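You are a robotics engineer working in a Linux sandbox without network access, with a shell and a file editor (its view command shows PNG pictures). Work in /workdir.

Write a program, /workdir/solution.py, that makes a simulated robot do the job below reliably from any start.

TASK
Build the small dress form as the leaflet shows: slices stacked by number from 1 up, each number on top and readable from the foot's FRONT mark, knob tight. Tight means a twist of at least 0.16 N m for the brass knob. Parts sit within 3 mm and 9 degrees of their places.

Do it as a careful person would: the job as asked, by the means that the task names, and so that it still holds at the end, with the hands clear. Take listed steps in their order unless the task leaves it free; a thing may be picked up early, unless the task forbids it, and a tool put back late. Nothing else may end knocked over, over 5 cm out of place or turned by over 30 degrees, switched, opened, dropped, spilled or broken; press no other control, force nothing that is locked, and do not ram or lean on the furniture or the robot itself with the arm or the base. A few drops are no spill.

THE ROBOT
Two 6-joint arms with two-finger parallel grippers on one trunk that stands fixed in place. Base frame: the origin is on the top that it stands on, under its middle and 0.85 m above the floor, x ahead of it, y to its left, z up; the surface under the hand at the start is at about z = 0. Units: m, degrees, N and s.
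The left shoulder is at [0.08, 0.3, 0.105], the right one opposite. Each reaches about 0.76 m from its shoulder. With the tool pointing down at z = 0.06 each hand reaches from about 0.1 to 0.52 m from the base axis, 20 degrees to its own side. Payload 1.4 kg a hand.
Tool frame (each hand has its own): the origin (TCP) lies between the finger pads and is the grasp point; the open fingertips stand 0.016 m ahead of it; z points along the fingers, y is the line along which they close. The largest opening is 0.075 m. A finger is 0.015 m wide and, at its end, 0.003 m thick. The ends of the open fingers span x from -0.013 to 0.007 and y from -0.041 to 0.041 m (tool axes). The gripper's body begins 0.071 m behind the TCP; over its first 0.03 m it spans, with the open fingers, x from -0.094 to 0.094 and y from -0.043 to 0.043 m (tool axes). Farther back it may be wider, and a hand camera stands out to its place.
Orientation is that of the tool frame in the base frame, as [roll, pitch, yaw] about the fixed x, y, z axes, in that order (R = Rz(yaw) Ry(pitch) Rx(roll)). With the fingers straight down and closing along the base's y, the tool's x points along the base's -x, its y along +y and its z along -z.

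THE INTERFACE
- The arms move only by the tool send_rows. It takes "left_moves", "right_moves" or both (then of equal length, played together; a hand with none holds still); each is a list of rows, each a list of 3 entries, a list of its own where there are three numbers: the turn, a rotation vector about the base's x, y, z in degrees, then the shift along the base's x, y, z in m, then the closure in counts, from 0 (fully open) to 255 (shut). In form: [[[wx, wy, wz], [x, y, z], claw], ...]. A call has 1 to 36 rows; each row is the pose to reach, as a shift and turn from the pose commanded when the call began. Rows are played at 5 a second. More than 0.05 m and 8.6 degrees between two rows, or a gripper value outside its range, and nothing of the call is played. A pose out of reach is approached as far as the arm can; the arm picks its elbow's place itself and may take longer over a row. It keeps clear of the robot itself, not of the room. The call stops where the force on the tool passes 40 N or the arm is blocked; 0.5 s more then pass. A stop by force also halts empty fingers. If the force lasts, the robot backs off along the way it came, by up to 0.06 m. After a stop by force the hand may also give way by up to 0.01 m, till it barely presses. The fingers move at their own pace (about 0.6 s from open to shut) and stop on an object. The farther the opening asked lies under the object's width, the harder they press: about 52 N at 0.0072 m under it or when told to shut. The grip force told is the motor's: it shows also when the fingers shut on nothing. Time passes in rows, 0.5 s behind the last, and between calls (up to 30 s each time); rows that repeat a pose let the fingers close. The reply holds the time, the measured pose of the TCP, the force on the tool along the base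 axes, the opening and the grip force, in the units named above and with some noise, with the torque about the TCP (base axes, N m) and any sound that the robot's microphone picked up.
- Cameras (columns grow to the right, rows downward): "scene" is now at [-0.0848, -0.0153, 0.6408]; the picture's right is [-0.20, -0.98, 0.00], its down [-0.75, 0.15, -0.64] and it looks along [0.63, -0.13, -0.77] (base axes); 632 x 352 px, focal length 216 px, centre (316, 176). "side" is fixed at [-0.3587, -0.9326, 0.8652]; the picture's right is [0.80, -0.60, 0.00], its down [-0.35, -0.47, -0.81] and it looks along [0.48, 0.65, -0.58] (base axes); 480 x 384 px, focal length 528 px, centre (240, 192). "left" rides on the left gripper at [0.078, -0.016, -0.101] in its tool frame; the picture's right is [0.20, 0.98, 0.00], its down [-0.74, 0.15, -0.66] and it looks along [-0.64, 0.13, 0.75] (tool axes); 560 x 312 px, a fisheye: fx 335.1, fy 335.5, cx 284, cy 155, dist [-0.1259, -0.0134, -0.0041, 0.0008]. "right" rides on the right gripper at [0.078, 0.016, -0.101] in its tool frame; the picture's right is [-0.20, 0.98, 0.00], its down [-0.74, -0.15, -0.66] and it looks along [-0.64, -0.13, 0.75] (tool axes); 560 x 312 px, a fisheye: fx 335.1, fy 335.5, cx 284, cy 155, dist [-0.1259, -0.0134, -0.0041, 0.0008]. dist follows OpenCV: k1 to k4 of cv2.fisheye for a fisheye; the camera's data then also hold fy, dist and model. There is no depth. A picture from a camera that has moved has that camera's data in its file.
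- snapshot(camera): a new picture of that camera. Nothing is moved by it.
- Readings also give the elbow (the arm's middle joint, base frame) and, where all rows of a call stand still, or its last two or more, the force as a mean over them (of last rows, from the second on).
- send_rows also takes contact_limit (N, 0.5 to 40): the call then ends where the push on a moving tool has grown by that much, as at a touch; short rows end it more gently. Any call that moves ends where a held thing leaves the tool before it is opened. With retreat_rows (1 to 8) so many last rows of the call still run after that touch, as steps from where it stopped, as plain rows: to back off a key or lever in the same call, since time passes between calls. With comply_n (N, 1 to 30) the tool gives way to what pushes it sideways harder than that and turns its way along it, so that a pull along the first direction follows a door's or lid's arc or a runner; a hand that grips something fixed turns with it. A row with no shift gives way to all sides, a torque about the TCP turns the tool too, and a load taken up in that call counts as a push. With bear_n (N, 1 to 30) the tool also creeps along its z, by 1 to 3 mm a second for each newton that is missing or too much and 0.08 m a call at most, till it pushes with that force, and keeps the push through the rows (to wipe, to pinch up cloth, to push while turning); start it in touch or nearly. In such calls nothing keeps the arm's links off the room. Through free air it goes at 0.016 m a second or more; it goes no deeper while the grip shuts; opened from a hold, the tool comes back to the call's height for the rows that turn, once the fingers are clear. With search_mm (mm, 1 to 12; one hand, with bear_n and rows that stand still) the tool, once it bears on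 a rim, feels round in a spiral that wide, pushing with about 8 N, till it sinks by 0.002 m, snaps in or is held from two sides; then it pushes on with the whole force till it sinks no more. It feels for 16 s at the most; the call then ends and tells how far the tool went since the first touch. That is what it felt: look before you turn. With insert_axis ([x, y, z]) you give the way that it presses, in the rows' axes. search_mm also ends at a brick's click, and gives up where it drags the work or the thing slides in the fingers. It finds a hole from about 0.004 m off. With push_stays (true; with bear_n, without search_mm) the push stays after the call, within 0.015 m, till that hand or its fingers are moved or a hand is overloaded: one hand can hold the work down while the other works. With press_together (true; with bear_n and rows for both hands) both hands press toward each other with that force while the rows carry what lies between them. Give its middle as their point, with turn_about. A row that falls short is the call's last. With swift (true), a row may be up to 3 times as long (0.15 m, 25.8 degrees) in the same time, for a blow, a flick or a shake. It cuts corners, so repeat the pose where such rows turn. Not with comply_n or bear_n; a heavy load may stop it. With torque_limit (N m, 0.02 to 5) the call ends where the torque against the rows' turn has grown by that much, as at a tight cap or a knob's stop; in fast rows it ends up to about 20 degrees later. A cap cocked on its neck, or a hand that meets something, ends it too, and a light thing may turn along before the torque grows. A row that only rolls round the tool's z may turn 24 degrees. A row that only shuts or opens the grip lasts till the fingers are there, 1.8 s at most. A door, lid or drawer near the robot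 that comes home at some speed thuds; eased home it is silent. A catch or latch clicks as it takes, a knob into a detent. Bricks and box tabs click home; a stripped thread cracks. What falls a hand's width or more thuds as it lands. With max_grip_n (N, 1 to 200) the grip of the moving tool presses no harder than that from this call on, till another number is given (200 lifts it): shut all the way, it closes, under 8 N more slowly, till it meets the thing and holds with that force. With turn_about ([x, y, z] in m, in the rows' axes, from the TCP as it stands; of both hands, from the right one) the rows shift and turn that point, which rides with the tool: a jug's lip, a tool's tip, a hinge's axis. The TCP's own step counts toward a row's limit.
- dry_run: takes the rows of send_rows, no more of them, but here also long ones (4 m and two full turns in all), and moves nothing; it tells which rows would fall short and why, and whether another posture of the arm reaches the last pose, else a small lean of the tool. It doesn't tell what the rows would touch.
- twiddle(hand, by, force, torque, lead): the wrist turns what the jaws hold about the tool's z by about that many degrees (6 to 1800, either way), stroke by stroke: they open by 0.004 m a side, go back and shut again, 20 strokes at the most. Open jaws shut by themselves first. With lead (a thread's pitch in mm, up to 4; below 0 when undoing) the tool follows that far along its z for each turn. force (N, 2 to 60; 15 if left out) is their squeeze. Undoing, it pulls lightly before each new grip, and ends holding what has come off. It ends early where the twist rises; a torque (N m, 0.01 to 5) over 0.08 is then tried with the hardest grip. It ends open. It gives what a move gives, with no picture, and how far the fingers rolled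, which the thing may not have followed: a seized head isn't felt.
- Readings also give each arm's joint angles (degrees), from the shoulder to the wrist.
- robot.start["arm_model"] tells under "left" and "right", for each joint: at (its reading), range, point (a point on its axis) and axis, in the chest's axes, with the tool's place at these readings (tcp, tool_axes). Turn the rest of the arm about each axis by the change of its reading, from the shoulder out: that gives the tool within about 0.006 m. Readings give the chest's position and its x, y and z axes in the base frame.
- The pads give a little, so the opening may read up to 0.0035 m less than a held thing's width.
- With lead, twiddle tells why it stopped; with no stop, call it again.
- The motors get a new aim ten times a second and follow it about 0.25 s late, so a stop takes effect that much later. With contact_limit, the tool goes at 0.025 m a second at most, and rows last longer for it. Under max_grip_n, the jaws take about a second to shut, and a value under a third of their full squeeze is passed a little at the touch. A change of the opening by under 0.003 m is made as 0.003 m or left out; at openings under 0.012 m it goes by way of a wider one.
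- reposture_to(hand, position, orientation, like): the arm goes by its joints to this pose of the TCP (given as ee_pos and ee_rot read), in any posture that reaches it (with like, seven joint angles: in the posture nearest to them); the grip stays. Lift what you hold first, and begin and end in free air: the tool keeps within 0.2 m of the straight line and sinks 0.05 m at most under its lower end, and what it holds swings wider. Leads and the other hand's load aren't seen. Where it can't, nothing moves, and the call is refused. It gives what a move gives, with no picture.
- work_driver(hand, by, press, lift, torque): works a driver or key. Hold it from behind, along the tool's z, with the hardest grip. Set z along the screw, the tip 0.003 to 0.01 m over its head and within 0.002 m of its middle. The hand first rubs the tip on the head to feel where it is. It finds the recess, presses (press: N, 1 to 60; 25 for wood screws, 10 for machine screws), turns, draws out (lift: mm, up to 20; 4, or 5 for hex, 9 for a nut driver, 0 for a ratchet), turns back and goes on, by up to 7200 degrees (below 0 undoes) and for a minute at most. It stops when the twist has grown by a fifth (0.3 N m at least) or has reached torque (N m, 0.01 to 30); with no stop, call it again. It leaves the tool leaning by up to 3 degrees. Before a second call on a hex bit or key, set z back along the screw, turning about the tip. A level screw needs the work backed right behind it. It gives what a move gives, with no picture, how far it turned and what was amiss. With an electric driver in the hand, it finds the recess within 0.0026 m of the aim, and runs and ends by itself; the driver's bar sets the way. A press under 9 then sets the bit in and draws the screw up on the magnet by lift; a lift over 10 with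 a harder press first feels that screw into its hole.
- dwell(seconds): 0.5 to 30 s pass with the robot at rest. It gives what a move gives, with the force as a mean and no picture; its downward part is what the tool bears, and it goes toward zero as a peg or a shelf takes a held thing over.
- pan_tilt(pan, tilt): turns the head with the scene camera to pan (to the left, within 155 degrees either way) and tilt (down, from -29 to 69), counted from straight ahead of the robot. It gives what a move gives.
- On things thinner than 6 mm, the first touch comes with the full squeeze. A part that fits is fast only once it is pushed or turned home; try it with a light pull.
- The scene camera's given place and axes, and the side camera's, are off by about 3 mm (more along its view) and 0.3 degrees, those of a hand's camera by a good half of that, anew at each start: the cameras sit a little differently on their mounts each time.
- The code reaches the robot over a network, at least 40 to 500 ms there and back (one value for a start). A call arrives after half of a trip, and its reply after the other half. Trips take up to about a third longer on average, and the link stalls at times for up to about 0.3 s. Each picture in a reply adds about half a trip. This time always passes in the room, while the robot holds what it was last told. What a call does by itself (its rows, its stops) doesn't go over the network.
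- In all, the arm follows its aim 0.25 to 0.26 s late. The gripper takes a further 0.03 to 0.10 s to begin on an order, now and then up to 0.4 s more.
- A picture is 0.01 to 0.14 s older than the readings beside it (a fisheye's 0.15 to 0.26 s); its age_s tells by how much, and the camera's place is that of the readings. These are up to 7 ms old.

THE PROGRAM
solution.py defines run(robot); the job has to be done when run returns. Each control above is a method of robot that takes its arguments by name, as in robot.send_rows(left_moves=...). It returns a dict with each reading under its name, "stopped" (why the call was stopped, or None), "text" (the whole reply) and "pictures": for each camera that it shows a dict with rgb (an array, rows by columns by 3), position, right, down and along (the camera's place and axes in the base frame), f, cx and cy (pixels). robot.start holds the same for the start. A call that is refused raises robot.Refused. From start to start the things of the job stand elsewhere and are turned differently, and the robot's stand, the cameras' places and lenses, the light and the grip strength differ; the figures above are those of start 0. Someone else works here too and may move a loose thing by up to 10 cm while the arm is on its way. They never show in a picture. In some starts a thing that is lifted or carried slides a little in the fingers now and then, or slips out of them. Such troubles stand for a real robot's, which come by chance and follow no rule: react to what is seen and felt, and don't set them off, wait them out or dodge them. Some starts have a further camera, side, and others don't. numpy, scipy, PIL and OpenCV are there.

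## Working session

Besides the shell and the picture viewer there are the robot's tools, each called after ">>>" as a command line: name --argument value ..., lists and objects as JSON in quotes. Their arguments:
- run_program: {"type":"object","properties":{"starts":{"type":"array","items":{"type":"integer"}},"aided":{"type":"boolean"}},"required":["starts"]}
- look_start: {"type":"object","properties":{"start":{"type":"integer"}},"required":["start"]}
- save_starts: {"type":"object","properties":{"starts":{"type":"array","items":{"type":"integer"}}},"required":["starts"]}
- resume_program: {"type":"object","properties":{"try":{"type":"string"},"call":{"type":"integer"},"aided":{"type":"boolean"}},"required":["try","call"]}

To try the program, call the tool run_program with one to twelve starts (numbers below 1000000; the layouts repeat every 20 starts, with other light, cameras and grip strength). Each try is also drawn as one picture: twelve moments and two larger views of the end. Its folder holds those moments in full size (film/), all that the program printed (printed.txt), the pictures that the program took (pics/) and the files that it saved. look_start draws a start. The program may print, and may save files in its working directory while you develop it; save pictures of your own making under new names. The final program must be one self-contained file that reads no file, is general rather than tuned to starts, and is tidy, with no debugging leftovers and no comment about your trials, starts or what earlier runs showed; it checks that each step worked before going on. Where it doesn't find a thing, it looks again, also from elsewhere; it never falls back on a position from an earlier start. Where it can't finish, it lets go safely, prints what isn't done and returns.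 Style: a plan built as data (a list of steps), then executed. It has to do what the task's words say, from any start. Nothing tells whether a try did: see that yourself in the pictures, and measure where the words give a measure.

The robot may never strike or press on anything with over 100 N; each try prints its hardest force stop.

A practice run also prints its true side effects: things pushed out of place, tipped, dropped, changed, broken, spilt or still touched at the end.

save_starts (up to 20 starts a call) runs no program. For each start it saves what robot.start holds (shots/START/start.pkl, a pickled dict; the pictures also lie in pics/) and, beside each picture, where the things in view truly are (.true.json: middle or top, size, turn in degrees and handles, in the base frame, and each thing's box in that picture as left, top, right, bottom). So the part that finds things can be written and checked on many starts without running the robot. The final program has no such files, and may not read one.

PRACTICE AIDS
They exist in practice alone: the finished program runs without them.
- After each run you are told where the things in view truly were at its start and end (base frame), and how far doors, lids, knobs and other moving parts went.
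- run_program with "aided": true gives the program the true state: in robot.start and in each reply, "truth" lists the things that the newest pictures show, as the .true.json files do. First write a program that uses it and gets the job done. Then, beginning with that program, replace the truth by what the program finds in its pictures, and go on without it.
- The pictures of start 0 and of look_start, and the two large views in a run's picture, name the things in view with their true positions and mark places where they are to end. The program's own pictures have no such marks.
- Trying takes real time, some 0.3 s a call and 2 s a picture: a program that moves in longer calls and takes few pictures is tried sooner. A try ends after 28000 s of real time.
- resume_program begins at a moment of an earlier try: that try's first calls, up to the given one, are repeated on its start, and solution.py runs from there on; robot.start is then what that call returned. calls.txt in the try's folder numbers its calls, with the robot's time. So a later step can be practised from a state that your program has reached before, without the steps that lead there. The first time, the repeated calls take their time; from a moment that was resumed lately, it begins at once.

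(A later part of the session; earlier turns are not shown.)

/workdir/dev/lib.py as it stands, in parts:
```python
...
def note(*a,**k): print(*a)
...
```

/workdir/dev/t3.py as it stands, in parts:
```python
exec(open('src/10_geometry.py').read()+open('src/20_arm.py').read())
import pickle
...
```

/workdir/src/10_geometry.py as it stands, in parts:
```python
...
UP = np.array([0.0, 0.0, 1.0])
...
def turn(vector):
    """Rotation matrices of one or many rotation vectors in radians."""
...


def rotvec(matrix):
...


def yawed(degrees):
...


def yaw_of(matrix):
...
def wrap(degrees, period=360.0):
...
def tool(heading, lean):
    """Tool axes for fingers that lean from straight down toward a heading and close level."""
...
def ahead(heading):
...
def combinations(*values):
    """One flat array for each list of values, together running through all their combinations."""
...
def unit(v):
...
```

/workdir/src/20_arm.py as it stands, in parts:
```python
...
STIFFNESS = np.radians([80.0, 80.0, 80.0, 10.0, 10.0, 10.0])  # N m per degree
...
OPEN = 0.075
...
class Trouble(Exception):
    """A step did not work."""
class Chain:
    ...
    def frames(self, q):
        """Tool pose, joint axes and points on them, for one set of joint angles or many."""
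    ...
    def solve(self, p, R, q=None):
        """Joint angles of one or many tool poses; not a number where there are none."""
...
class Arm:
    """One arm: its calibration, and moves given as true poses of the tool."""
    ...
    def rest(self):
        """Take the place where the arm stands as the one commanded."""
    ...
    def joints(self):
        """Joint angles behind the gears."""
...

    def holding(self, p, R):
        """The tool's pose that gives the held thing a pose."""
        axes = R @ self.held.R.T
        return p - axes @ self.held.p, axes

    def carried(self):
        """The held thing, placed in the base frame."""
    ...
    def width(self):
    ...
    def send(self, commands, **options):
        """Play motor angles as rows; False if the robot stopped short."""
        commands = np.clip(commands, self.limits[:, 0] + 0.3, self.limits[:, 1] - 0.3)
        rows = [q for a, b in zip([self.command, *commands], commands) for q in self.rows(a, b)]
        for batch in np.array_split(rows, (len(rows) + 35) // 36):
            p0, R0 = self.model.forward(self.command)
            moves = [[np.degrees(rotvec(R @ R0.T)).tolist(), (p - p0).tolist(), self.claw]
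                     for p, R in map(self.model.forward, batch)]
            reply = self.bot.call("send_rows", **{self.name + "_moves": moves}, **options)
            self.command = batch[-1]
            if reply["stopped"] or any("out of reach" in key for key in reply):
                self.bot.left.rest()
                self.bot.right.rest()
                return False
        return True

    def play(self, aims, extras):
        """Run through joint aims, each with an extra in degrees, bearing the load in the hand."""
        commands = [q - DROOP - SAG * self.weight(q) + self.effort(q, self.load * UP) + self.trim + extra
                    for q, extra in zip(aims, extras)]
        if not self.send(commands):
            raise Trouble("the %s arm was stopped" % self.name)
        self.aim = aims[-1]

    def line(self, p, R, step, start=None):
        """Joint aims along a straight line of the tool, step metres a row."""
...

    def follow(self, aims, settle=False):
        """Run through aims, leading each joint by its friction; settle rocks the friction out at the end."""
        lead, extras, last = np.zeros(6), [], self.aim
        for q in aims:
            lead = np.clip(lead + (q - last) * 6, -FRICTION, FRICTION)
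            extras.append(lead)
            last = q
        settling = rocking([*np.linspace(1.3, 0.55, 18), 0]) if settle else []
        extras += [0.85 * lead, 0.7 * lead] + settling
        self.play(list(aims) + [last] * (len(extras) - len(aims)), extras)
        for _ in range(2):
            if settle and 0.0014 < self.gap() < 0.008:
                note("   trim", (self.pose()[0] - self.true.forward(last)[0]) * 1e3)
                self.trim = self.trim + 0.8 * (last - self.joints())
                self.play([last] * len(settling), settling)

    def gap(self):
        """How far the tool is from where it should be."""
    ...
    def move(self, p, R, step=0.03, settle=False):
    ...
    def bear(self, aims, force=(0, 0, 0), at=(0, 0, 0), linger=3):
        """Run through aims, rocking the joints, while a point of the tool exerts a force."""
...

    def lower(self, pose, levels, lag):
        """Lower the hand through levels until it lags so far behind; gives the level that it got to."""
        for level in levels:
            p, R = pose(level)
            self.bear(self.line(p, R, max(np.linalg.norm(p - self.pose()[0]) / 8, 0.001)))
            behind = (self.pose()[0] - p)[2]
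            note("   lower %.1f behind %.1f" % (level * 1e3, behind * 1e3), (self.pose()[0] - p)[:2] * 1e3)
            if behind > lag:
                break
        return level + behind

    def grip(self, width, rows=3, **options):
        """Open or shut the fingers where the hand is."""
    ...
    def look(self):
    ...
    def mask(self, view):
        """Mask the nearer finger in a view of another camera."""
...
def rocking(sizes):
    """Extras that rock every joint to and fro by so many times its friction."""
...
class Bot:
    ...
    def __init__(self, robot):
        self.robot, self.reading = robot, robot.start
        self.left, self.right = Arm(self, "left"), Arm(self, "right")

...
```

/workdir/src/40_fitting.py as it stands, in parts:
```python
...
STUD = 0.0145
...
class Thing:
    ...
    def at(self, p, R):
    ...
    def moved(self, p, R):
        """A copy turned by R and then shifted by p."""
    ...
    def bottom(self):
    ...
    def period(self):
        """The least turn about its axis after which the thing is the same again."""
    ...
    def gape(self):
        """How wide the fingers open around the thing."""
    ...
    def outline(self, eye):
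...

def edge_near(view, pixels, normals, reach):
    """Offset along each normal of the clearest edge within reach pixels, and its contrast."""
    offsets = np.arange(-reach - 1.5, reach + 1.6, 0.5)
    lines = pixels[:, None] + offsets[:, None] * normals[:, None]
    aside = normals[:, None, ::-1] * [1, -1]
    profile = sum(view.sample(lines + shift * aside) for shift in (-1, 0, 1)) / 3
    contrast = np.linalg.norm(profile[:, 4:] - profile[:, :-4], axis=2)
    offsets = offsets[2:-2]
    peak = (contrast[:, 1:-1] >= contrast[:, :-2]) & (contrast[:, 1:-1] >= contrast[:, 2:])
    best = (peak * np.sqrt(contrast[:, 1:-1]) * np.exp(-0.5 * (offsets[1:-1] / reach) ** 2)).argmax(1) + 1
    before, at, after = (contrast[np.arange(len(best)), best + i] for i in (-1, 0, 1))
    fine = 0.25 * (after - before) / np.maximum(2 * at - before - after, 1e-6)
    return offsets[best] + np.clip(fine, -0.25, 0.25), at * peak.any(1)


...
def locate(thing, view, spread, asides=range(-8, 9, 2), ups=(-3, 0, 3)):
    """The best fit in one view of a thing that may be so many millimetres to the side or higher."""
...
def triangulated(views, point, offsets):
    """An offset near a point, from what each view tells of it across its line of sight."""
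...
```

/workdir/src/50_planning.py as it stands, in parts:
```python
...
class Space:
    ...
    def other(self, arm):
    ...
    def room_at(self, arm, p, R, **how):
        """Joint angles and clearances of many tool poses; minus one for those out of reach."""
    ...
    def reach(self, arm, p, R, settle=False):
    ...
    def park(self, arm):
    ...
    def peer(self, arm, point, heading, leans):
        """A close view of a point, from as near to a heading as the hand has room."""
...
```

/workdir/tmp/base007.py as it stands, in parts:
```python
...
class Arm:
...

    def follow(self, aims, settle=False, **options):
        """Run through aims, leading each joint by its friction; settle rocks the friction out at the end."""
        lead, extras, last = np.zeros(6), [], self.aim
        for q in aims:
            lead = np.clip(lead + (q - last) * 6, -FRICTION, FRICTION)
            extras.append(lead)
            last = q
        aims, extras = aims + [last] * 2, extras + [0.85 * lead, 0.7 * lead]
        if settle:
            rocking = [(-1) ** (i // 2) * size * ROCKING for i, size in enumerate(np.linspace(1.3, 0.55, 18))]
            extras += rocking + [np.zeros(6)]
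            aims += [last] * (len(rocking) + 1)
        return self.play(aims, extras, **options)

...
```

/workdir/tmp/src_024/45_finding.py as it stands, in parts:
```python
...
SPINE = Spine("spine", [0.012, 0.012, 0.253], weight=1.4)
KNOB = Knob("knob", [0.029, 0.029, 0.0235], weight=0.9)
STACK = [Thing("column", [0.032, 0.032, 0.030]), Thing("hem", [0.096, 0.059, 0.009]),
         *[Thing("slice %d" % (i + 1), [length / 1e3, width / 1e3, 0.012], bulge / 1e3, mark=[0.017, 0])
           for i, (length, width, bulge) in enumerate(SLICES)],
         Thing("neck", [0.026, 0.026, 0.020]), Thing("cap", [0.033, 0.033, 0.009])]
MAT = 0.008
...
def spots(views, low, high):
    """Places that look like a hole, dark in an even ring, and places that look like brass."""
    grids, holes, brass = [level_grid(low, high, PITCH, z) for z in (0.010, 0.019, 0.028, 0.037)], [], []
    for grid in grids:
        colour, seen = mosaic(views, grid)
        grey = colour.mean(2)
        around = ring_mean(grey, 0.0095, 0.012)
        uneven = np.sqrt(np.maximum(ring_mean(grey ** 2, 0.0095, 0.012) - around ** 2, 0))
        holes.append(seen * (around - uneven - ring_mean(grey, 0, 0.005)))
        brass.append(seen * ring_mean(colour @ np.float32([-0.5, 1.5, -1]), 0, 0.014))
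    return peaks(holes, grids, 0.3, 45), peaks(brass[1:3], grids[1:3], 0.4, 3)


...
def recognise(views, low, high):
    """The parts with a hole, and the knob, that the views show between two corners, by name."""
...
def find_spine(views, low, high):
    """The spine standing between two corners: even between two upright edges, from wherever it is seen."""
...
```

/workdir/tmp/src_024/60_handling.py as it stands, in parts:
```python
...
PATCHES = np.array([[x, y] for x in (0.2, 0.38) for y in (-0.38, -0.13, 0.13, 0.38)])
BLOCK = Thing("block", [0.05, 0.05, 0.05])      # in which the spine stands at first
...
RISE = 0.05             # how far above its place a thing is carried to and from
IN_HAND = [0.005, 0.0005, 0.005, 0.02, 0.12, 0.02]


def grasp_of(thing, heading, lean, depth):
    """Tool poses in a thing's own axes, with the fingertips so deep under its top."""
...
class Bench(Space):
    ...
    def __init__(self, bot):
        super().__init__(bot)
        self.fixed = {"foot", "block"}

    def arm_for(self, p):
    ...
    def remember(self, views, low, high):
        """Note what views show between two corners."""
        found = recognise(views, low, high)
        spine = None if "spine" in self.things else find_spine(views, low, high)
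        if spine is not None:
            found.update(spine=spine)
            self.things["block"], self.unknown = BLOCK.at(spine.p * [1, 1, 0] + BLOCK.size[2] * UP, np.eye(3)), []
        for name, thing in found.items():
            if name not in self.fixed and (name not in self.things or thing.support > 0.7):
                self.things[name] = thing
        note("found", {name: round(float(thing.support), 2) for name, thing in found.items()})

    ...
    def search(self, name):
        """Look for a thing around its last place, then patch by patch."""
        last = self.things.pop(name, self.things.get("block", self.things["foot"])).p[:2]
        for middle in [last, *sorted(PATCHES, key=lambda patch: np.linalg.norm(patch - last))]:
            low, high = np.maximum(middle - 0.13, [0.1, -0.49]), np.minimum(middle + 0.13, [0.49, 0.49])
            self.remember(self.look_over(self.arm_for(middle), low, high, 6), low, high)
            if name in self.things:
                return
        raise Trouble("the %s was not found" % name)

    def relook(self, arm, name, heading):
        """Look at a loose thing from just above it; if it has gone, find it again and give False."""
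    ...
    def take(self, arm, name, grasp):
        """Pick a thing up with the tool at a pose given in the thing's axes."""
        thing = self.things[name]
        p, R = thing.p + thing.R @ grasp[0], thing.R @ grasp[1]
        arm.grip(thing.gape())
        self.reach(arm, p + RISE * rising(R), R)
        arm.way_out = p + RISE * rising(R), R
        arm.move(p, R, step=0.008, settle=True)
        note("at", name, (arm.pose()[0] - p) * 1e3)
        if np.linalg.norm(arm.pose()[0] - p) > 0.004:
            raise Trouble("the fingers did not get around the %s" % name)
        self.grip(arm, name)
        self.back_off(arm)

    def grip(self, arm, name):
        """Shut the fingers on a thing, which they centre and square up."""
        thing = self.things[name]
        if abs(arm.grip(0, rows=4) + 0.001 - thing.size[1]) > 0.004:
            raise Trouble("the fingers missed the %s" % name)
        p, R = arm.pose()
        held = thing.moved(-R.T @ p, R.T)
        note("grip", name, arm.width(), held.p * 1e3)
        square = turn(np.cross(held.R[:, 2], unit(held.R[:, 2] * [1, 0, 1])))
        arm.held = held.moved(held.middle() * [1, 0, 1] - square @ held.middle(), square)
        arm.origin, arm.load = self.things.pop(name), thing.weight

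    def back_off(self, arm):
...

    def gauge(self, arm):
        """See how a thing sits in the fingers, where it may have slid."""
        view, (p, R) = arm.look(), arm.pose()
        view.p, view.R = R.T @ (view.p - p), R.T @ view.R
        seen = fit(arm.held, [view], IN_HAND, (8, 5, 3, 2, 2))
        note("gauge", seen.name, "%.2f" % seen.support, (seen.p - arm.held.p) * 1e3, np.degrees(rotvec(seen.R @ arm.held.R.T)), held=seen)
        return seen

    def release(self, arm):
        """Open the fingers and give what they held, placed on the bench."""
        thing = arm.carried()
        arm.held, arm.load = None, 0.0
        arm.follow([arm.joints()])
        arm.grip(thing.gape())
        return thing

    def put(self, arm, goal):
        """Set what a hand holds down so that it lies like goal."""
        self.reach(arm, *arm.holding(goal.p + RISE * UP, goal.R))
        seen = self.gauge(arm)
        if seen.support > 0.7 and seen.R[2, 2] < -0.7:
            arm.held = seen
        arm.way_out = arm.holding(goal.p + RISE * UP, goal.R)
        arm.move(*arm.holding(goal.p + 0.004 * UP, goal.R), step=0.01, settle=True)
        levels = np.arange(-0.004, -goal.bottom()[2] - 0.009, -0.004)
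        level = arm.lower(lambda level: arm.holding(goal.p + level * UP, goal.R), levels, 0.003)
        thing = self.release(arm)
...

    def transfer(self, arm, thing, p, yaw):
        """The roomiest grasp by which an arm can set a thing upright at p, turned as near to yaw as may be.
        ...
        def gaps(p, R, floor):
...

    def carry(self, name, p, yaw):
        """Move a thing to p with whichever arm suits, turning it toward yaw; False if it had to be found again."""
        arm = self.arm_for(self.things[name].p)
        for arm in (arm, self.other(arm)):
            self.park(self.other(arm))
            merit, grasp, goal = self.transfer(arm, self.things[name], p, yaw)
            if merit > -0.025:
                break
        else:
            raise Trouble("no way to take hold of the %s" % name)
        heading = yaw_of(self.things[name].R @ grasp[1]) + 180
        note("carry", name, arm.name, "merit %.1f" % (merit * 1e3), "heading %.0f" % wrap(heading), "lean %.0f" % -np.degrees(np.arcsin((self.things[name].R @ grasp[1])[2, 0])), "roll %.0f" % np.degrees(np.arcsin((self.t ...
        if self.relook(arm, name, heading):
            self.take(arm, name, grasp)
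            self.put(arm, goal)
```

```bash
cd /workdir; python - <<'E'
def sub(f,a,b,n=1):
    s=open(f).read(); assert s.count(a)>=1,(f,a); assert n!=1 or s.count(a)==1,(f,a,s.count(a)); open(f,'w').write(s.replace(a,b))
def between(f,a,b,new):
    s=open(f).read(); i=s.index(a); j=s.index(b,i) if b else len(s); open(f,'w').write(s[:i]+new+s[j:])
f='src/20_arm.py'
sub(f,'''    def play(self, aims, extras):''','''    def play(self, aims, extras, **options):''')
sub(f,'''        if not self.send(commands):''','''        if not self.send(commands, **options):''')
sub(f,'''    def follow(self, aims, settle=False):''','''    def follow(self, aims, settle=False, **options):''')
sub(f,'''(len(extras) - len(aims)), extras)''','''(len(extras) - len(aims)), extras, **options)''')
sub(f,'''    def lower(self, pose, levels, lag):''','''    def wring(self, torque):
        """Exert a torque about the vertical without a force; gives how much of it the work resists."""
        q = self.joints()
        p, _, axes, points = self.true.frames(q)
        extra = axes @ UP * torque / STIFFNESS
        self.play([q] * 14, [min(i / 4, 1) * extra + rock for i, rock in enumerate(rocking([1.0] * 13 + [0]))])
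        rates = np.c_[np.cross(axes, p - points), axes]
        return np.linalg.solve(rates, STIFFNESS * (q + extra - self.joints()))[5]

    def lower(self, pose, levels, lag):''')
f='src/40_fitting.py'
sub(f,'''def edge_near(''','''class Pile(Thing):
    """Parts that lie on each other, on one upright axis and turned alike."""

    def __init__(self, parts):
        super().__init__("pile", parts[-1].size)
        self.p, self.R = parts[-1].p, parts[-1].R
        self.parts = [part.at((part.p[2] - self.p[2]) * UP, np.eye(3)) for part in parts]

    def edges(self, eye):
        return [part.outline(eye) for part in self.parts]


def edge_near(''')
f='src/45_finding.py'
sub(f,'''for z in (0.010, 0.019, 0.028, 0.037)]''','''for z in np.arange(0.01, 0.06, 0.009)]''')
f='src/60_handling.py'
sub(f,'''IN_HAND = [0.005, 0.0005, 0.005, 0.02, 0.12, 0.02]
''','''SPARE_PLACES = np.array([[x, y, MAT] for x in (0.24, 0.31, 0.38) for y in (-0.36, -0.29, -0.22, 0.22, 0.29, 0.36)])
''')
sub(f,'''        self.fixed = {"foot", "block"}
''','''        self.fixed, self.lost = {"foot", "block"}, {}
''')
between(f,'''        found = recognise(views, low, high)''','''        note("found"''','''        found, held = recognise(views, low, high), [arm.held.name for arm in self.bot.arms if arm.held is not None]
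        spine = None if "spine" in [*self.things, *held] else find_spine(views, low, high)
        if spine is not None:
            self.things.update(spine=spine, block=BLOCK.at(spine.p * [1, 1, 0] + BLOCK.size[2] * UP, np.eye(3)))
            self.unknown = []
        for name, thing in found.items():
            taken = any(np.linalg.norm((thing.p - other.p) * [1, 1, 2]) < 0.015 for other in self.things.values() if other.name != name)
            if not taken and name not in held and (name not in self.things or name not in self.fixed and thing.support > 0.7):
                self.things[name] = thing
''')
sub(f,'''        last = self.things.pop(name, self.things.get("block", self.things["foot"])).p[:2]
''','''        if name in self.things:
            self.lost[name] = self.things.pop(name).p
        last = self.lost.get(name, PATCHES[4])[:2]
''')
between(f,'''    def gauge(self, arm):''','''    def release(''','''    def gauge(self, arm):
        """See how far a thing has slid up or down in the fingers."""
        thing = arm.carried()
        seen = locate(thing, arm.look(), [0.0003, 0.0003, 0.002, 0.003, 0.003, 0.003], [0], range(-9, 5))
        note("gauge", seen.name, "%.2f" % seen.support, (seen.p - thing.p) * 1e3, thing=seen)
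        if seen.support > 0.62:
            arm.hold(thing.moved((seen.p - thing.p) * UP, np.eye(3)))

''')
sub(f,'''        seen = self.gauge(arm)
        if seen.support > 0.7 and seen.R[2, 2] < -0.7:
            arm.held = seen
''','')
sub(f,'goal.p + 0.004 * UP','goal.p + 0.005 * UP')
between(f,'''    def carry(self, name, p, yaw):''','''        heading = yaw_of(self.things[name].R @ grasp[1]) + 180''','''    def carry(self, name, p, yaw):
        """Move a thing to p with whichever arm suits, turning it toward yaw; from an awkward place, to a better one first."""
        thing, near = self.things[name], self.arm_for(self.things[name].p)
        spare = sorted(SPARE_PLACES[self.gaps(SPARE_PLACES, [name]) > thing.size[0] / 2 + 0.01] + thing.size[2] * UP,
                       key=lambda place: np.linalg.norm(place - thing.p))
        options = []
        for arm, place, cost in [(near, p, 0), (self.other(near), p, 0), *[(near, place, 0.008) for place in spare[:4]]]:
            self.park(self.other(arm))
            merit, grasp, goal = self.transfer(arm, thing, place, yaw)
            options.append((merit - cost, arm, grasp, goal))
            if merit > -0.012:
                break
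        merit, arm, grasp, goal = max(options, key=lambda option: option[0])
        if merit < -0.03:
            raise Trouble("no way to take hold of the %s" % name)
''')
sub(f,'''        if np.linalg.norm(arm.pose()[0] - p) > 0.004:''','''        if arm.gap() > 0.004:''')
sub(f,'''        p, R = arm.pose()
        held = thing.moved(-R.T @ p, R.T)
''','''        held = arm.hold(thing)
''')
f='src/20_arm.py'
sub(f,'''    def holding(self, p, R):''','''    def hold(self, thing):
        """Take a thing, placed in the base frame, as riding with the tool from now on."""
        p, R = self.pose()
        self.held = thing.moved(-R.T @ p, R.T)
        return self.held

    def holding(self, p, R):''')
sub(f,'''        self.left, self.right = Arm(self, "left"), Arm(self, "right")''','''        self.arms = self.left, self.right = Arm(self, "left"), Arm(self, "right")''')
sub(f,'''                self.bot.left.rest()
                self.bot.right.rest()
''','''                for arm in self.bot.arms:
                    arm.rest()
''')
E
cat > src/70_building.py <<'E'


# ---------------------------------------------------------------- building the dress form

SOCKET = 0.028          # depth of the foot's socket
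PLAY_ON_STUD = 0.0035   # of a part's hole
LEAN = 57.0             # of a hand that threads: its body then passes beside the spine
KNOB_GRASP = np.array(52.0), 0.017      # lean and depth
STROKE = 80.0           # degrees that the wrist can turn the knob in one go
TWIST = 0.26            # N m to which the knob is tightened
STAGES = np.array([[x, y, 0] for x in (0.15, 0.165, 0.41) for y in (0.03, 0.06, 0.0, 0.09, -0.04)])


class Builder(Bench):
    """The steps of the job. The right hand does all the work on the spine.

    A part taken from above cannot pass down the tall spine. So each is first laid on the knob, which
    serves as a stand until its own turn comes, and is then taken again with a leaning hand.
    """

    def __init__(self, bot):
        super().__init__(bot)
        self.hand, self.stacked = bot.right, []
        self.offsets = [np.zeros(3)]        # from where the right hand holds parts to where the left camera sees them

    def heading(self):
        """The way along the foot in which the hand points when it works on the spine."""
        return 60 + wrap(yaw_of(self.things["foot"].R) - 60, 180)

    def draw_spine(self):
        """Take the spine out of its block."""
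        arm = self.hand
        if "spine" not in self.things:
            self.search("spine")
        self.relook(arm, "foot", self.heading() - 45)
        spine = self.things["spine"]
        azimuth = arm.true.azimuth(spine.p)
        heading = azimuth + wrap(yaw_of(spine.R) - azimuth, 90)
        p, R = spine.bottom() + 0.102 * UP - 0.008 * ahead(heading), tool(heading, 62.0)
        self.reach(arm, p - 0.07 * ahead(heading), R)
        seen = locate(spine, arm.look(), [0.002, 0.002, 0, 0.003, 0.003, 0], ups=[0])
        note("sight", "%.2f" % seen.support, (seen.p - spine.p) * 1e3, thing=seen)
        if seen.support < 0.5:
            self.lost["spine"] = self.things.pop("spine").p
            raise Trouble("the spine has gone from its place")
        self.things["spine"] = spine.at(seen.p, yawed(heading))
        arm.way_out, p = arm.pose(), p + seen.p - spine.p
        arm.move(p, R, step=0.012, settle=True)
        self.grip(arm, "spine")
        arm.held.bare, arm.way_out = spine.size[2], None
        arm.move(p + 0.03 * UP, R, step=0.005)
        arm.move(p + 0.075 * UP, R, step=0.01)

    def watch_end(self):
        """Let the left camera tell how the held spine stands over the socket; gives by how much that was news."""
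        foot, spine = self.things["foot"], self.hand.carried()
        views = [self.peer(self.bot.left, foot.p + 0.02 * UP, heading, [20, 35, 5]) for heading in (-45, -125)]
        pairs = [(locate(foot, view, [0.003, 0.003, 0.003, 0, 0, 0.02]),
                  locate(spine, view, [0.004, 0.004, 0.003, 0.04, 0.04, 0.02], ups=range(-12, 4, 3))) for view in views]
        if max(hole.support for hole, _ in pairs) < 0.6:
            self.lost["foot"] = self.things.pop("foot").p
            raise Trouble("the foot has gone from its place")
        end, top = (foot.p + triangulated(views, foot.p, [seen.bottom() + up * seen.R[:, 2] - hole.p for hole, seen in pairs])
                    for up in (0, 0.08))
        axes = turn(np.cross(spine.R[:, 2], unit(top - end))) @ spine.R
        self.hand.hold(spine.at(end + spine.size[2] * axes[:, 2], axes))
        note("watch", ["%.2f %.2f" % (a.support, b.support) for a, b in pairs], "end", (end - spine.bottom()) * 1e3, "turn", np.degrees(rotvec(axes @ spine.R.T)), thing=self.hand.carried())
        return np.linalg.norm(end - spine.bottom())

    def plant(self):
        """Tilt the spine so that a corner dips into the foot's socket, slide that to the socket's corner and right it."""
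        arm = self.hand
        if "foot" not in self.things:
            self.search("foot")
        if arm.held is None:
            self.draw_spine()
        socket, axes = self.things["foot"].p, yawed(self.heading())

        def pose(bottom, tilt=0.0):
            R = axes @ turn(np.radians(tilt) * np.array([-1, 1, 0]))
            return arm.holding(socket + axes @ bottom / 1e3 + arm.held.size[2] * R[:, 2], R)

        def depth():
            return socket[2] - arm.carried().bottom()[2]

        self.reach(arm, *pose([0, 0, 45]))
        for offset in np.array([[0, 0, 0], [0, 0, -1], [-2, -2, 0], [2, -2, 0], [-2, 2, 0], [2, 2, 0]]):
            for _ in range(3):
                arm.way_out = pose([0, 0, 45])
                arm.move(*pose([0, 0, 15]), step=0.01, settle=True)
                if self.watch_end() < 0.005:
                    break
            self.park(self.bot.left)
            end, push = arm.held.bottom(), axes @ [0.5, 0.5, -0.5]
            arm.move(*pose(offset + [-2.5, -2.5, 7], 8), step=0.01, settle=True)
            arm.bear(arm.line(*pose(offset + [-2.5, -2.5, -3], 8), 0.001))
            note("   dip", (arm.carried().bottom() - socket) @ axes * 1e3)
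            arm.bear(arm.line(*pose(offset + [3, 3, -4], 8), 0.0005), push, end, linger=0)
            note("   slid", (arm.carried().bottom() - socket) @ axes * 1e3)
            arm.bear(arm.line(*pose(offset + [1, 1, -10]), 0.002), push, end)
            note("insert", offset, (arm.carried().bottom() - socket) @ axes * 1e3)
            if depth() > 0.005:
                arm.bear(arm.line(*pose(offset + [0, 0, -SOCKET * 1e3]), 0.001), -0.5 * UP, end)
                note("   depth %.1f" % (depth() * 1e3))
                if depth() > 0.022:
                    break
            arm.bear(arm.line(*pose(offset + [0, 0, 15]), 0.002))
        else:
            raise Trouble("the spine did not go into the socket")
        self.release(arm)
        self.things["spine"] = SPINE.at(socket + (SPINE.size[2] - SOCKET) * UP, axes)
        self.fixed.add("spine")
        self.withdraw()

    def behind(self, p, R):
        """A pose of the open hand clear of the spine, behind one that is around it."""
        return p - 0.075 * unit(R[:, 2] * [1, 1, 0]) + 0.01 * UP, R

    def withdraw(self):
        self.hand.way_out = self.behind(*self.hand.pose())
        self.back_off(self.hand)

    def find_all(self):
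        for part in STACK + [KNOB]:
            if part.name not in self.things:
                self.search(part.name)

    def stage(self, name):
        """The freest place and heading for taking a part off the knob, the present place if that will do."""
        place, swing = combinations(np.arange(len(STAGES)), [15, -10, 40])
        p = STAGES[place.astype(int)]
        heading = self.hand.true.azimuth(p) + swing
        self.park(self.bot.left)
        hand = self.room_at(self.hand, p + 0.036 * UP, tool(heading, LEAN + 0 * swing), width=OPEN, but=["knob", name], floor=-1)[1]
        free = np.minimum(hand, self.gaps(p + 0.01 * UP, but=["knob", name]) - 0.05)
        best = np.argmax(np.minimum(free, 0.012) + 0.008 * (np.linalg.norm((p - self.things["knob"].p)[:, :2], axis=1) < 0.012))
        return p[best], heading[best]

    def lay_out(self, name):
        """Get a part onto the knob (the knob: onto the bench), turned so that the leaning hand can take it."""
        for _ in range(10):
            if not {name, "knob"} <= set(self.things):
                self.find_all()
            place, heading = self.stage(name)
            part, knob = self.things[name], self.things["knob"]
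            yaw = heading + yaw_of(self.things["foot"].R) - self.heading()
            on_knob = part is knob or np.linalg.norm(part.bottom() - knob.p) < 0.012
            if np.linalg.norm(knob.bottom() - place) > 0.012 and (part is knob or not on_knob):
                self.carry("knob", place + knob.size[2] * UP, 0.0)
            elif not on_knob:
                arm = self.arm_for(part.p)
                if self.relook(arm, "knob", arm.true.azimuth(knob.p)):
                    self.carry(name, self.things["knob"].p + part.size[2] * UP, yaw)
            elif part is not knob and abs(wrap(yaw_of(part.R) - yaw, part.period())) > 12:
                self.carry(name, knob.p + part.size[2] * UP, yaw)
            elif self.relook(self.hand, name, heading):
                part = self.things[name]
                part.R = part.R @ yawed(wrap(yaw_of(part.R) - yaw, part.period()) - yaw_of(part.R) + yaw)
                return
        raise Trouble("the %s could not be laid out" % name)

    def fetch(self, name):
        """Take a part with a leaning hand."""
        self.lay_out(name)
        part = self.things[name]
        grasp = KNOB_GRASP if name == "knob" else (np.array(LEAN), min(part.size[2] + 0.001, 0.015))
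        self.take(self.hand, name, grasp_of(part, self.heading() - yaw_of(self.things["foot"].R), *grasp))

    def on_spine(self, level, swing=0.0, aside=(0, 0, 0)):
        """The hand's pose that has the held part's underside at a level above the spine's shoulder."""
        foot, top = self.things["foot"], self.things["spine"].p
        axis = unit(top - foot.p + SOCKET * UP)
        R = turn(np.cross(UP, axis)) @ yawed(swing) @ foot.R
        return self.hand.holding(top + (level + self.hand.held.size[2]) * axis + foot.R @ aside, R)

    def watch_top(self):
        """Let both hands' cameras tell where the spine's top is under the held part; gives how far off it is."""
        spine, part = self.things["spine"], self.hand.carried()
        views = [self.hand.look(), self.peer(self.bot.left, spine.p + 0.012 * UP, -30, [55, 62])]
        self.hand.mask(views[1])
        seen = locate(part.moved(np.median(self.offsets, 0), np.eye(3)), views[1],
                      [0.001, 0.001, 0.002, 0.01, 0.01, 0.01], (-2, 0, 2), (-2, 0, 2))
        self.offsets.append(seen.p - part.p)
        tops = [locate(spine, view, [0.002, 0.002, 0.002, 0.01, 0.01, 0.03]) for view in views]
        for view in views:
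            view.p[2] = spine.p[2]
        miss = triangulated(views, spine.p, np.array([tops[0].p - part.bottom(), tops[1].p - seen.bottom()]) * [1, 1, 0])
        spine.p = np.r_[(part.bottom() + miss)[:2], spine.p[2]]
        note("miss", miss * 1e3, "top", (spine.p - self.things["foot"].p)[:2] * 1e3, "%.2f %.2f %.2f" % (seen.support, tops[0].support, tops[1].support), (seen.p - part.p) * 1e3, thing=part)
        note("spine", thing=spine)
        return np.linalg.norm(miss)

    def thread(self, name, level):
        """Take a part and bring it over the stud, down to a level."""
        arm, foot, spine = self.hand, self.things["foot"], self.things["spine"]
        self.fetch(name)
        spine.p = np.r_[foot.p[:2], spine.p[2]]
        over = self.on_spine(STUD + arm.held.size[1] / 2 + 0.006 - arm.held.size[2] / 2)
        self.reach(arm, *over)
        self.gauge(arm)
        arm.way_out = over
        for guess in (0, 0, 0.003, -0.003):
            for _ in range(3):
                arm.move(*self.on_spine(STUD + 0.007), step=0.01, settle=True)
                if self.watch_top() < 0.0022:
                    break
            spine.p = spine.p + guess * foot.R[:, 0]
            reached = arm.lower(self.on_spine, np.arange(0.006, level - 0.008, -0.006), 0.005)
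            if level < reached < 0.006:
                for aside in (PLAY_ON_STUD, -PLAY_ON_STUD, 0):
                    arm.bear(arm.line(*self.on_spine(0.006, aside=[aside, aside, 0]), 0.001))
                reached = arm.lower(self.on_spine, [-0.005, level - 0.006], 0.005)
            for swing in (4.0, -4.0):
                if level < reached < 0.006:
                    note("   swing", swing)
                    arm.bear(arm.line(*self.on_spine(level - 0.003, swing), 0.002))
                    reached = arm.lower(self.on_spine, [level - 0.006], 0.005)
            if reached < level:
                return
            arm.bear(arm.line(*self.on_spine(STUD + 0.007), 0.003))
        raise Trouble("the %s did not go onto the spine" % name)

    def seated(self, name):
        """A part as it lies when it is stacked."""
        part, foot = STACK[len(self.stacked)], self.things["foot"]
        return part.at(foot.p + sum(other.size[2] for other in self.stacked + [part]) * UP, foot.R)

    def sees_seated(self, part):
        """Whether a part that left the fingers has slid down the spine."""
        self.park(self.bot.left)
        view = self.peer(self.hand, part.p, self.heading() - 20, [45, 35, 57])
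        seen = locate(part, view, [0.002, 0.002, 0.002, 0.01, 0.01, 0.03])
        note("seated?", part.name, "%.2f" % seen.support, (seen.p - part.p) * 1e3, thing=seen)
        return seen.support > 0.72

    def stack(self, name):
        """Thread a part onto the spine and slide it down onto the one before."""
        arm, spine, part = self.hand, self.things["spine"], self.seated(name)
        seat = part.bottom()[2] - spine.p[2]
        if name in self.things or not self.sees_seated(part):
            self.thread(name, -0.005)
            levels = np.linspace(-0.012, seat - 0.01, int(-seat / 0.045) + 2)[1:]
            reached = arm.lower(self.on_spine, levels, 0.012)
            note("   seat %.1f" % ((reached - seat) * 1e3))
            if reached > seat + 0.005 or arm.width() < part.size[1] - 0.006:
                raise Trouble("the %s stuck on the spine" % name)
            self.release(arm)
            arm.way_out = self.behind(*arm.pose())
        self.things[name] = part
        self.stacked.append(part)
        self.fixed.add(name)
        spine.bare = min(-seat - part.size[2], 0.2)
        spine.parts = [part.moved(-spine.R.T @ np.r_[part.p[:2], spine.p[2]], spine.R.T) for part in self.stacked]
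        if arm.way_out is not None:
            self.back_off(arm)

    def set_knob(self):
        """Set the knob on the stud."""
        self.thread("knob", 0.0105)
        self.release(self.hand)
        self.things["knob"] = KNOB.at(self.stacked[-1].p + (KNOB.size[2] + 0.004) * UP, np.eye(3))
        self.fixed.add("knob")
        self.withdraw()

    def at_knob(self, swing=0.0):
        """The hand's pose around the knob on the stud."""
        knob = self.things["knob"]
        p, R = grasp_of(knob, np.array(self.heading() + swing), *KNOB_GRASP)
        return knob.p + p, R

    def arc(self, first, last, step):
        """Joint aims that swing the hand about the knob."""
        swings = np.linspace(first, last, int(abs(last - first) / step) + 2)[1:]
        return [self.hand.true.solve(*self.at_knob(swing)) for swing in swings]

    def close_in(self):
        """Bring the open hand around the knob."""
        arm = self.hand
        self.park(self.bot.left)
        arm.grip(KNOB.gape())
        self.reach(arm, *self.behind(*self.at_knob()))
        arm.way_out = arm.pose()
        arm.move(*self.at_knob(), step=0.012, settle=True)

    def pinch(self):
        if abs(self.hand.grip(0, rows=4) - KNOB.size[1]) > 0.004:
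            raise Trouble("the fingers missed the knob")

    def let_go(self):
        self.hand.follow([self.hand.joints()])
        self.hand.grip(KNOB.gape())

    def swing(self):
        return wrap(yaw_of(self.hand.pose()[1] @ self.at_knob()[1].T))

    def stroke(self):
        """Turn the knob as far as the wrist goes; True once it is tight."""
        arm = self.hand
        while self.swing() > 6 - STROKE:
            try:
                arm.follow(self.arc(self.swing(), -STROKE, 4.0), torque_limit=0.1)
            except Trouble:
                note("   resists at %.1f" % self.swing())
                for _ in range(4):
                    twist = -arm.wring(-TWIST - 0.12)
                    note("   wring %.2f at %.1f" % (twist, self.swing()), self.bot.reading["right_moment"])
                    if twist > TWIST:
                        return True
        return False

    def screw(self):
        """Turn the knob on, stroke by stroke, until it is tight."""
        self.close_in()
        for _ in range(48):
            self.pinch()
            tight = self.stroke()
            self.let_go()
            if tight:
                return self.withdraw()
            self.hand.follow(self.arc(self.swing(), 0.0, 8.0), settle=True)
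        raise Trouble("the knob did not get tight")

    def sight(self, parts):
        """Where the left camera sees a pile of parts, from two sides."""
        pile = Pile(parts)
        views = [self.peer(self.bot.left, pile.p - 0.01 * UP, heading, [55, 45, 62]) for heading in (-90, -10)]
        seen = [locate(pile, view, [0.002, 0.002, 0.002, 0.01, 0.01, 0.03]) for view in views]
        for view in views:
            view.p[2] = pile.p[2]
        note("pile", parts[-1].name, ["%.2f" % s.support for s in seen], [(s.p - pile.p) * 1e3 for s in seen])
        return pile.p + triangulated(views, pile.p, [(guess.p - pile.p) * [1, 1, 0] for guess in seen])

    def straighten(self):
        """Stand the form upright within the socket's play."""
        arm, knob = self.hand, self.things["knob"]
        self.park(arm)
        low = self.sight(self.stacked[:2])
        for _ in range(4):
            lean = (self.sight(self.stacked[-3:]) - low) * [1.25, 1.25, 0]
            note("lean", lean * 1e3)
            if np.linalg.norm(lean) < 0.0015:
                return
            self.close_in()
            self.pinch()
            knob.p = knob.p - lean
            arm.move(*self.at_knob(), step=0.002, settle=True)
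            self.let_go()
            self.withdraw()
            self.park(arm)
        raise Trouble("the form leans")

    def recover(self):
        """Get both hands out of where they are, lay down the part they hold, and park them."""
        for arm in self.bot.arms:
            if arm.held is not None and arm.width() < arm.held.size[1] - 0.006:
                self.lost[arm.held.name] = arm.pose()[0]
                arm.held, arm.load = None, 0.0
            if arm.held is None:
                arm.grip(arm.width() + 0.016)
            if arm.way_out is not None:
                self.back_off(arm)
        for arm in sorted(self.bot.arms, key=lambda arm: arm.held is not None):
            if arm.held is not None and arm.held.name != "spine":
                self.put(arm, arm.origin)
            if arm.held is None:
                self.park(arm)


PLAN = [("survey", "right"), ("survey", "left"), ("plant",), ("find_all",), *[("stack", part.name) for part in STACK],
        ("set_knob",), ("screw",), ("straighten",), ("recover",)]
E
python dev/fake.py 017_start116 2>&1 | tail -40
```

```text
017_start116
('plant',) Traceback (most recent call last):
  File "/workdir/dev/fake.py", line 35, in <module>
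    for step in PLAN[2:]: getattr(B,step[0])(*step[1:])
                          ~~~~~~~~~~~~~~~~~~^^^^^^^^^^^
  File "/workdir/src/70_building.py", line 76, in plant
    self.draw_spine()
    ~~~~~~~~~~~~~~~^^
  File "/workdir/src/70_building.py", line 41, in draw_spine
    seen = locate(spine, arm.look(), [0.002, 0.002, 0, 0.003, 0.003, 0], ups=[0])
TypeError: patch.<locals>.<lambda>() got an unexpected keyword argument 'ups'

  cpu 0.23327922821044922 sim 14.8
```

```bash
cd /workdir; ls; wc -l src/*.py dev/*.py; cat dev/build.sh
```

```text
dev
pics
runs
shots
solution.py
src
start0
tmp
   114 src/10_geometry.py
   321 src/20_arm.py
   107 src/30_calibration.py
   217 src/40_fitting.py
   128 src/45_finding.py
   128 src/50_planning.py
   212 src/60_handling.py
   370 src/70_building.py
    39 dev/base0.py
    44 dev/base1.py
     5 dev/c1.py
    28 dev/cam.py
    25 dev/cloud.py
    33 dev/collect.py
    45 dev/e10.py
    68 dev/e11.py
    61 dev/e12.py
    32 dev/e13.py
    65 dev/e14.py
    20 dev/e15.py
    13 dev/e16.py
    19 dev/e17.py
    27 dev/e18.py
    29 dev/e19.py
    25 dev/e20.py
    37 dev/fake.py
    39 dev/fit2.py
    48 dev/fitmodel.py
    73 dev/harness.py
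    45 dev/kin.py
    29 dev/kin0.py
    66 dev/lib.py
     5 dev/pairs.py
    21 dev/prep.py
     8 dev/s1.py
     7 dev/s2.py
    83 dev/sfm.py
    14 dev/show.py
     9 dev/t1.py
    14 dev/t10.py
     5 dev/t11.py
    23 dev/t12.py
    14 dev/t13.py
    12 dev/t14.py
    20 dev/t15.py
    12 dev/t16.py
     8 dev/t17.py
     7 dev/t18.py
    16 dev/t19.py
    19 dev/t2.py
    31 dev/t20.py
    15 dev/t21.py
     7 dev/t22.py
    11 dev/t23.py
    14 dev/t24.py
     6 dev/t25.py
    21 dev/t26.py
     4 dev/t27.py
     7 dev/t28.py
     9 dev/t29.py
     9 dev/t3.py
     9 dev/t30.py
    11 dev/t31.py
    12 dev/t32.py
    17 dev/t33.py
    11 dev/t34.py
     7 dev/t35.py
    12 dev/t36.py
    17 dev/t4.py
    20 dev/t40.py
    25 dev/t5.py
     6 dev/t6.py
    18 dev/t7.py
     8 dev/t8.py
    32 dev/t9.py
    22 dev/u1.py
    12 dev/w1.py
    19 dev/w2.py
     7 dev/w3.py
  3208 total
#!/bin/sh
# build.sh [run call]
cd /workdir
{ cat src/*.py dev/harness.py; if [ -n "$1" ]; then echo "RESUME = ('$1', $2)"; else echo "RESUME = None"; fi; cat dev/${3:-e17}.py; } > solution.py
python -m pyflakes solution.py 2>/dev/null; python -c "import ast;ast.parse(open('solution.py').read())"
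```

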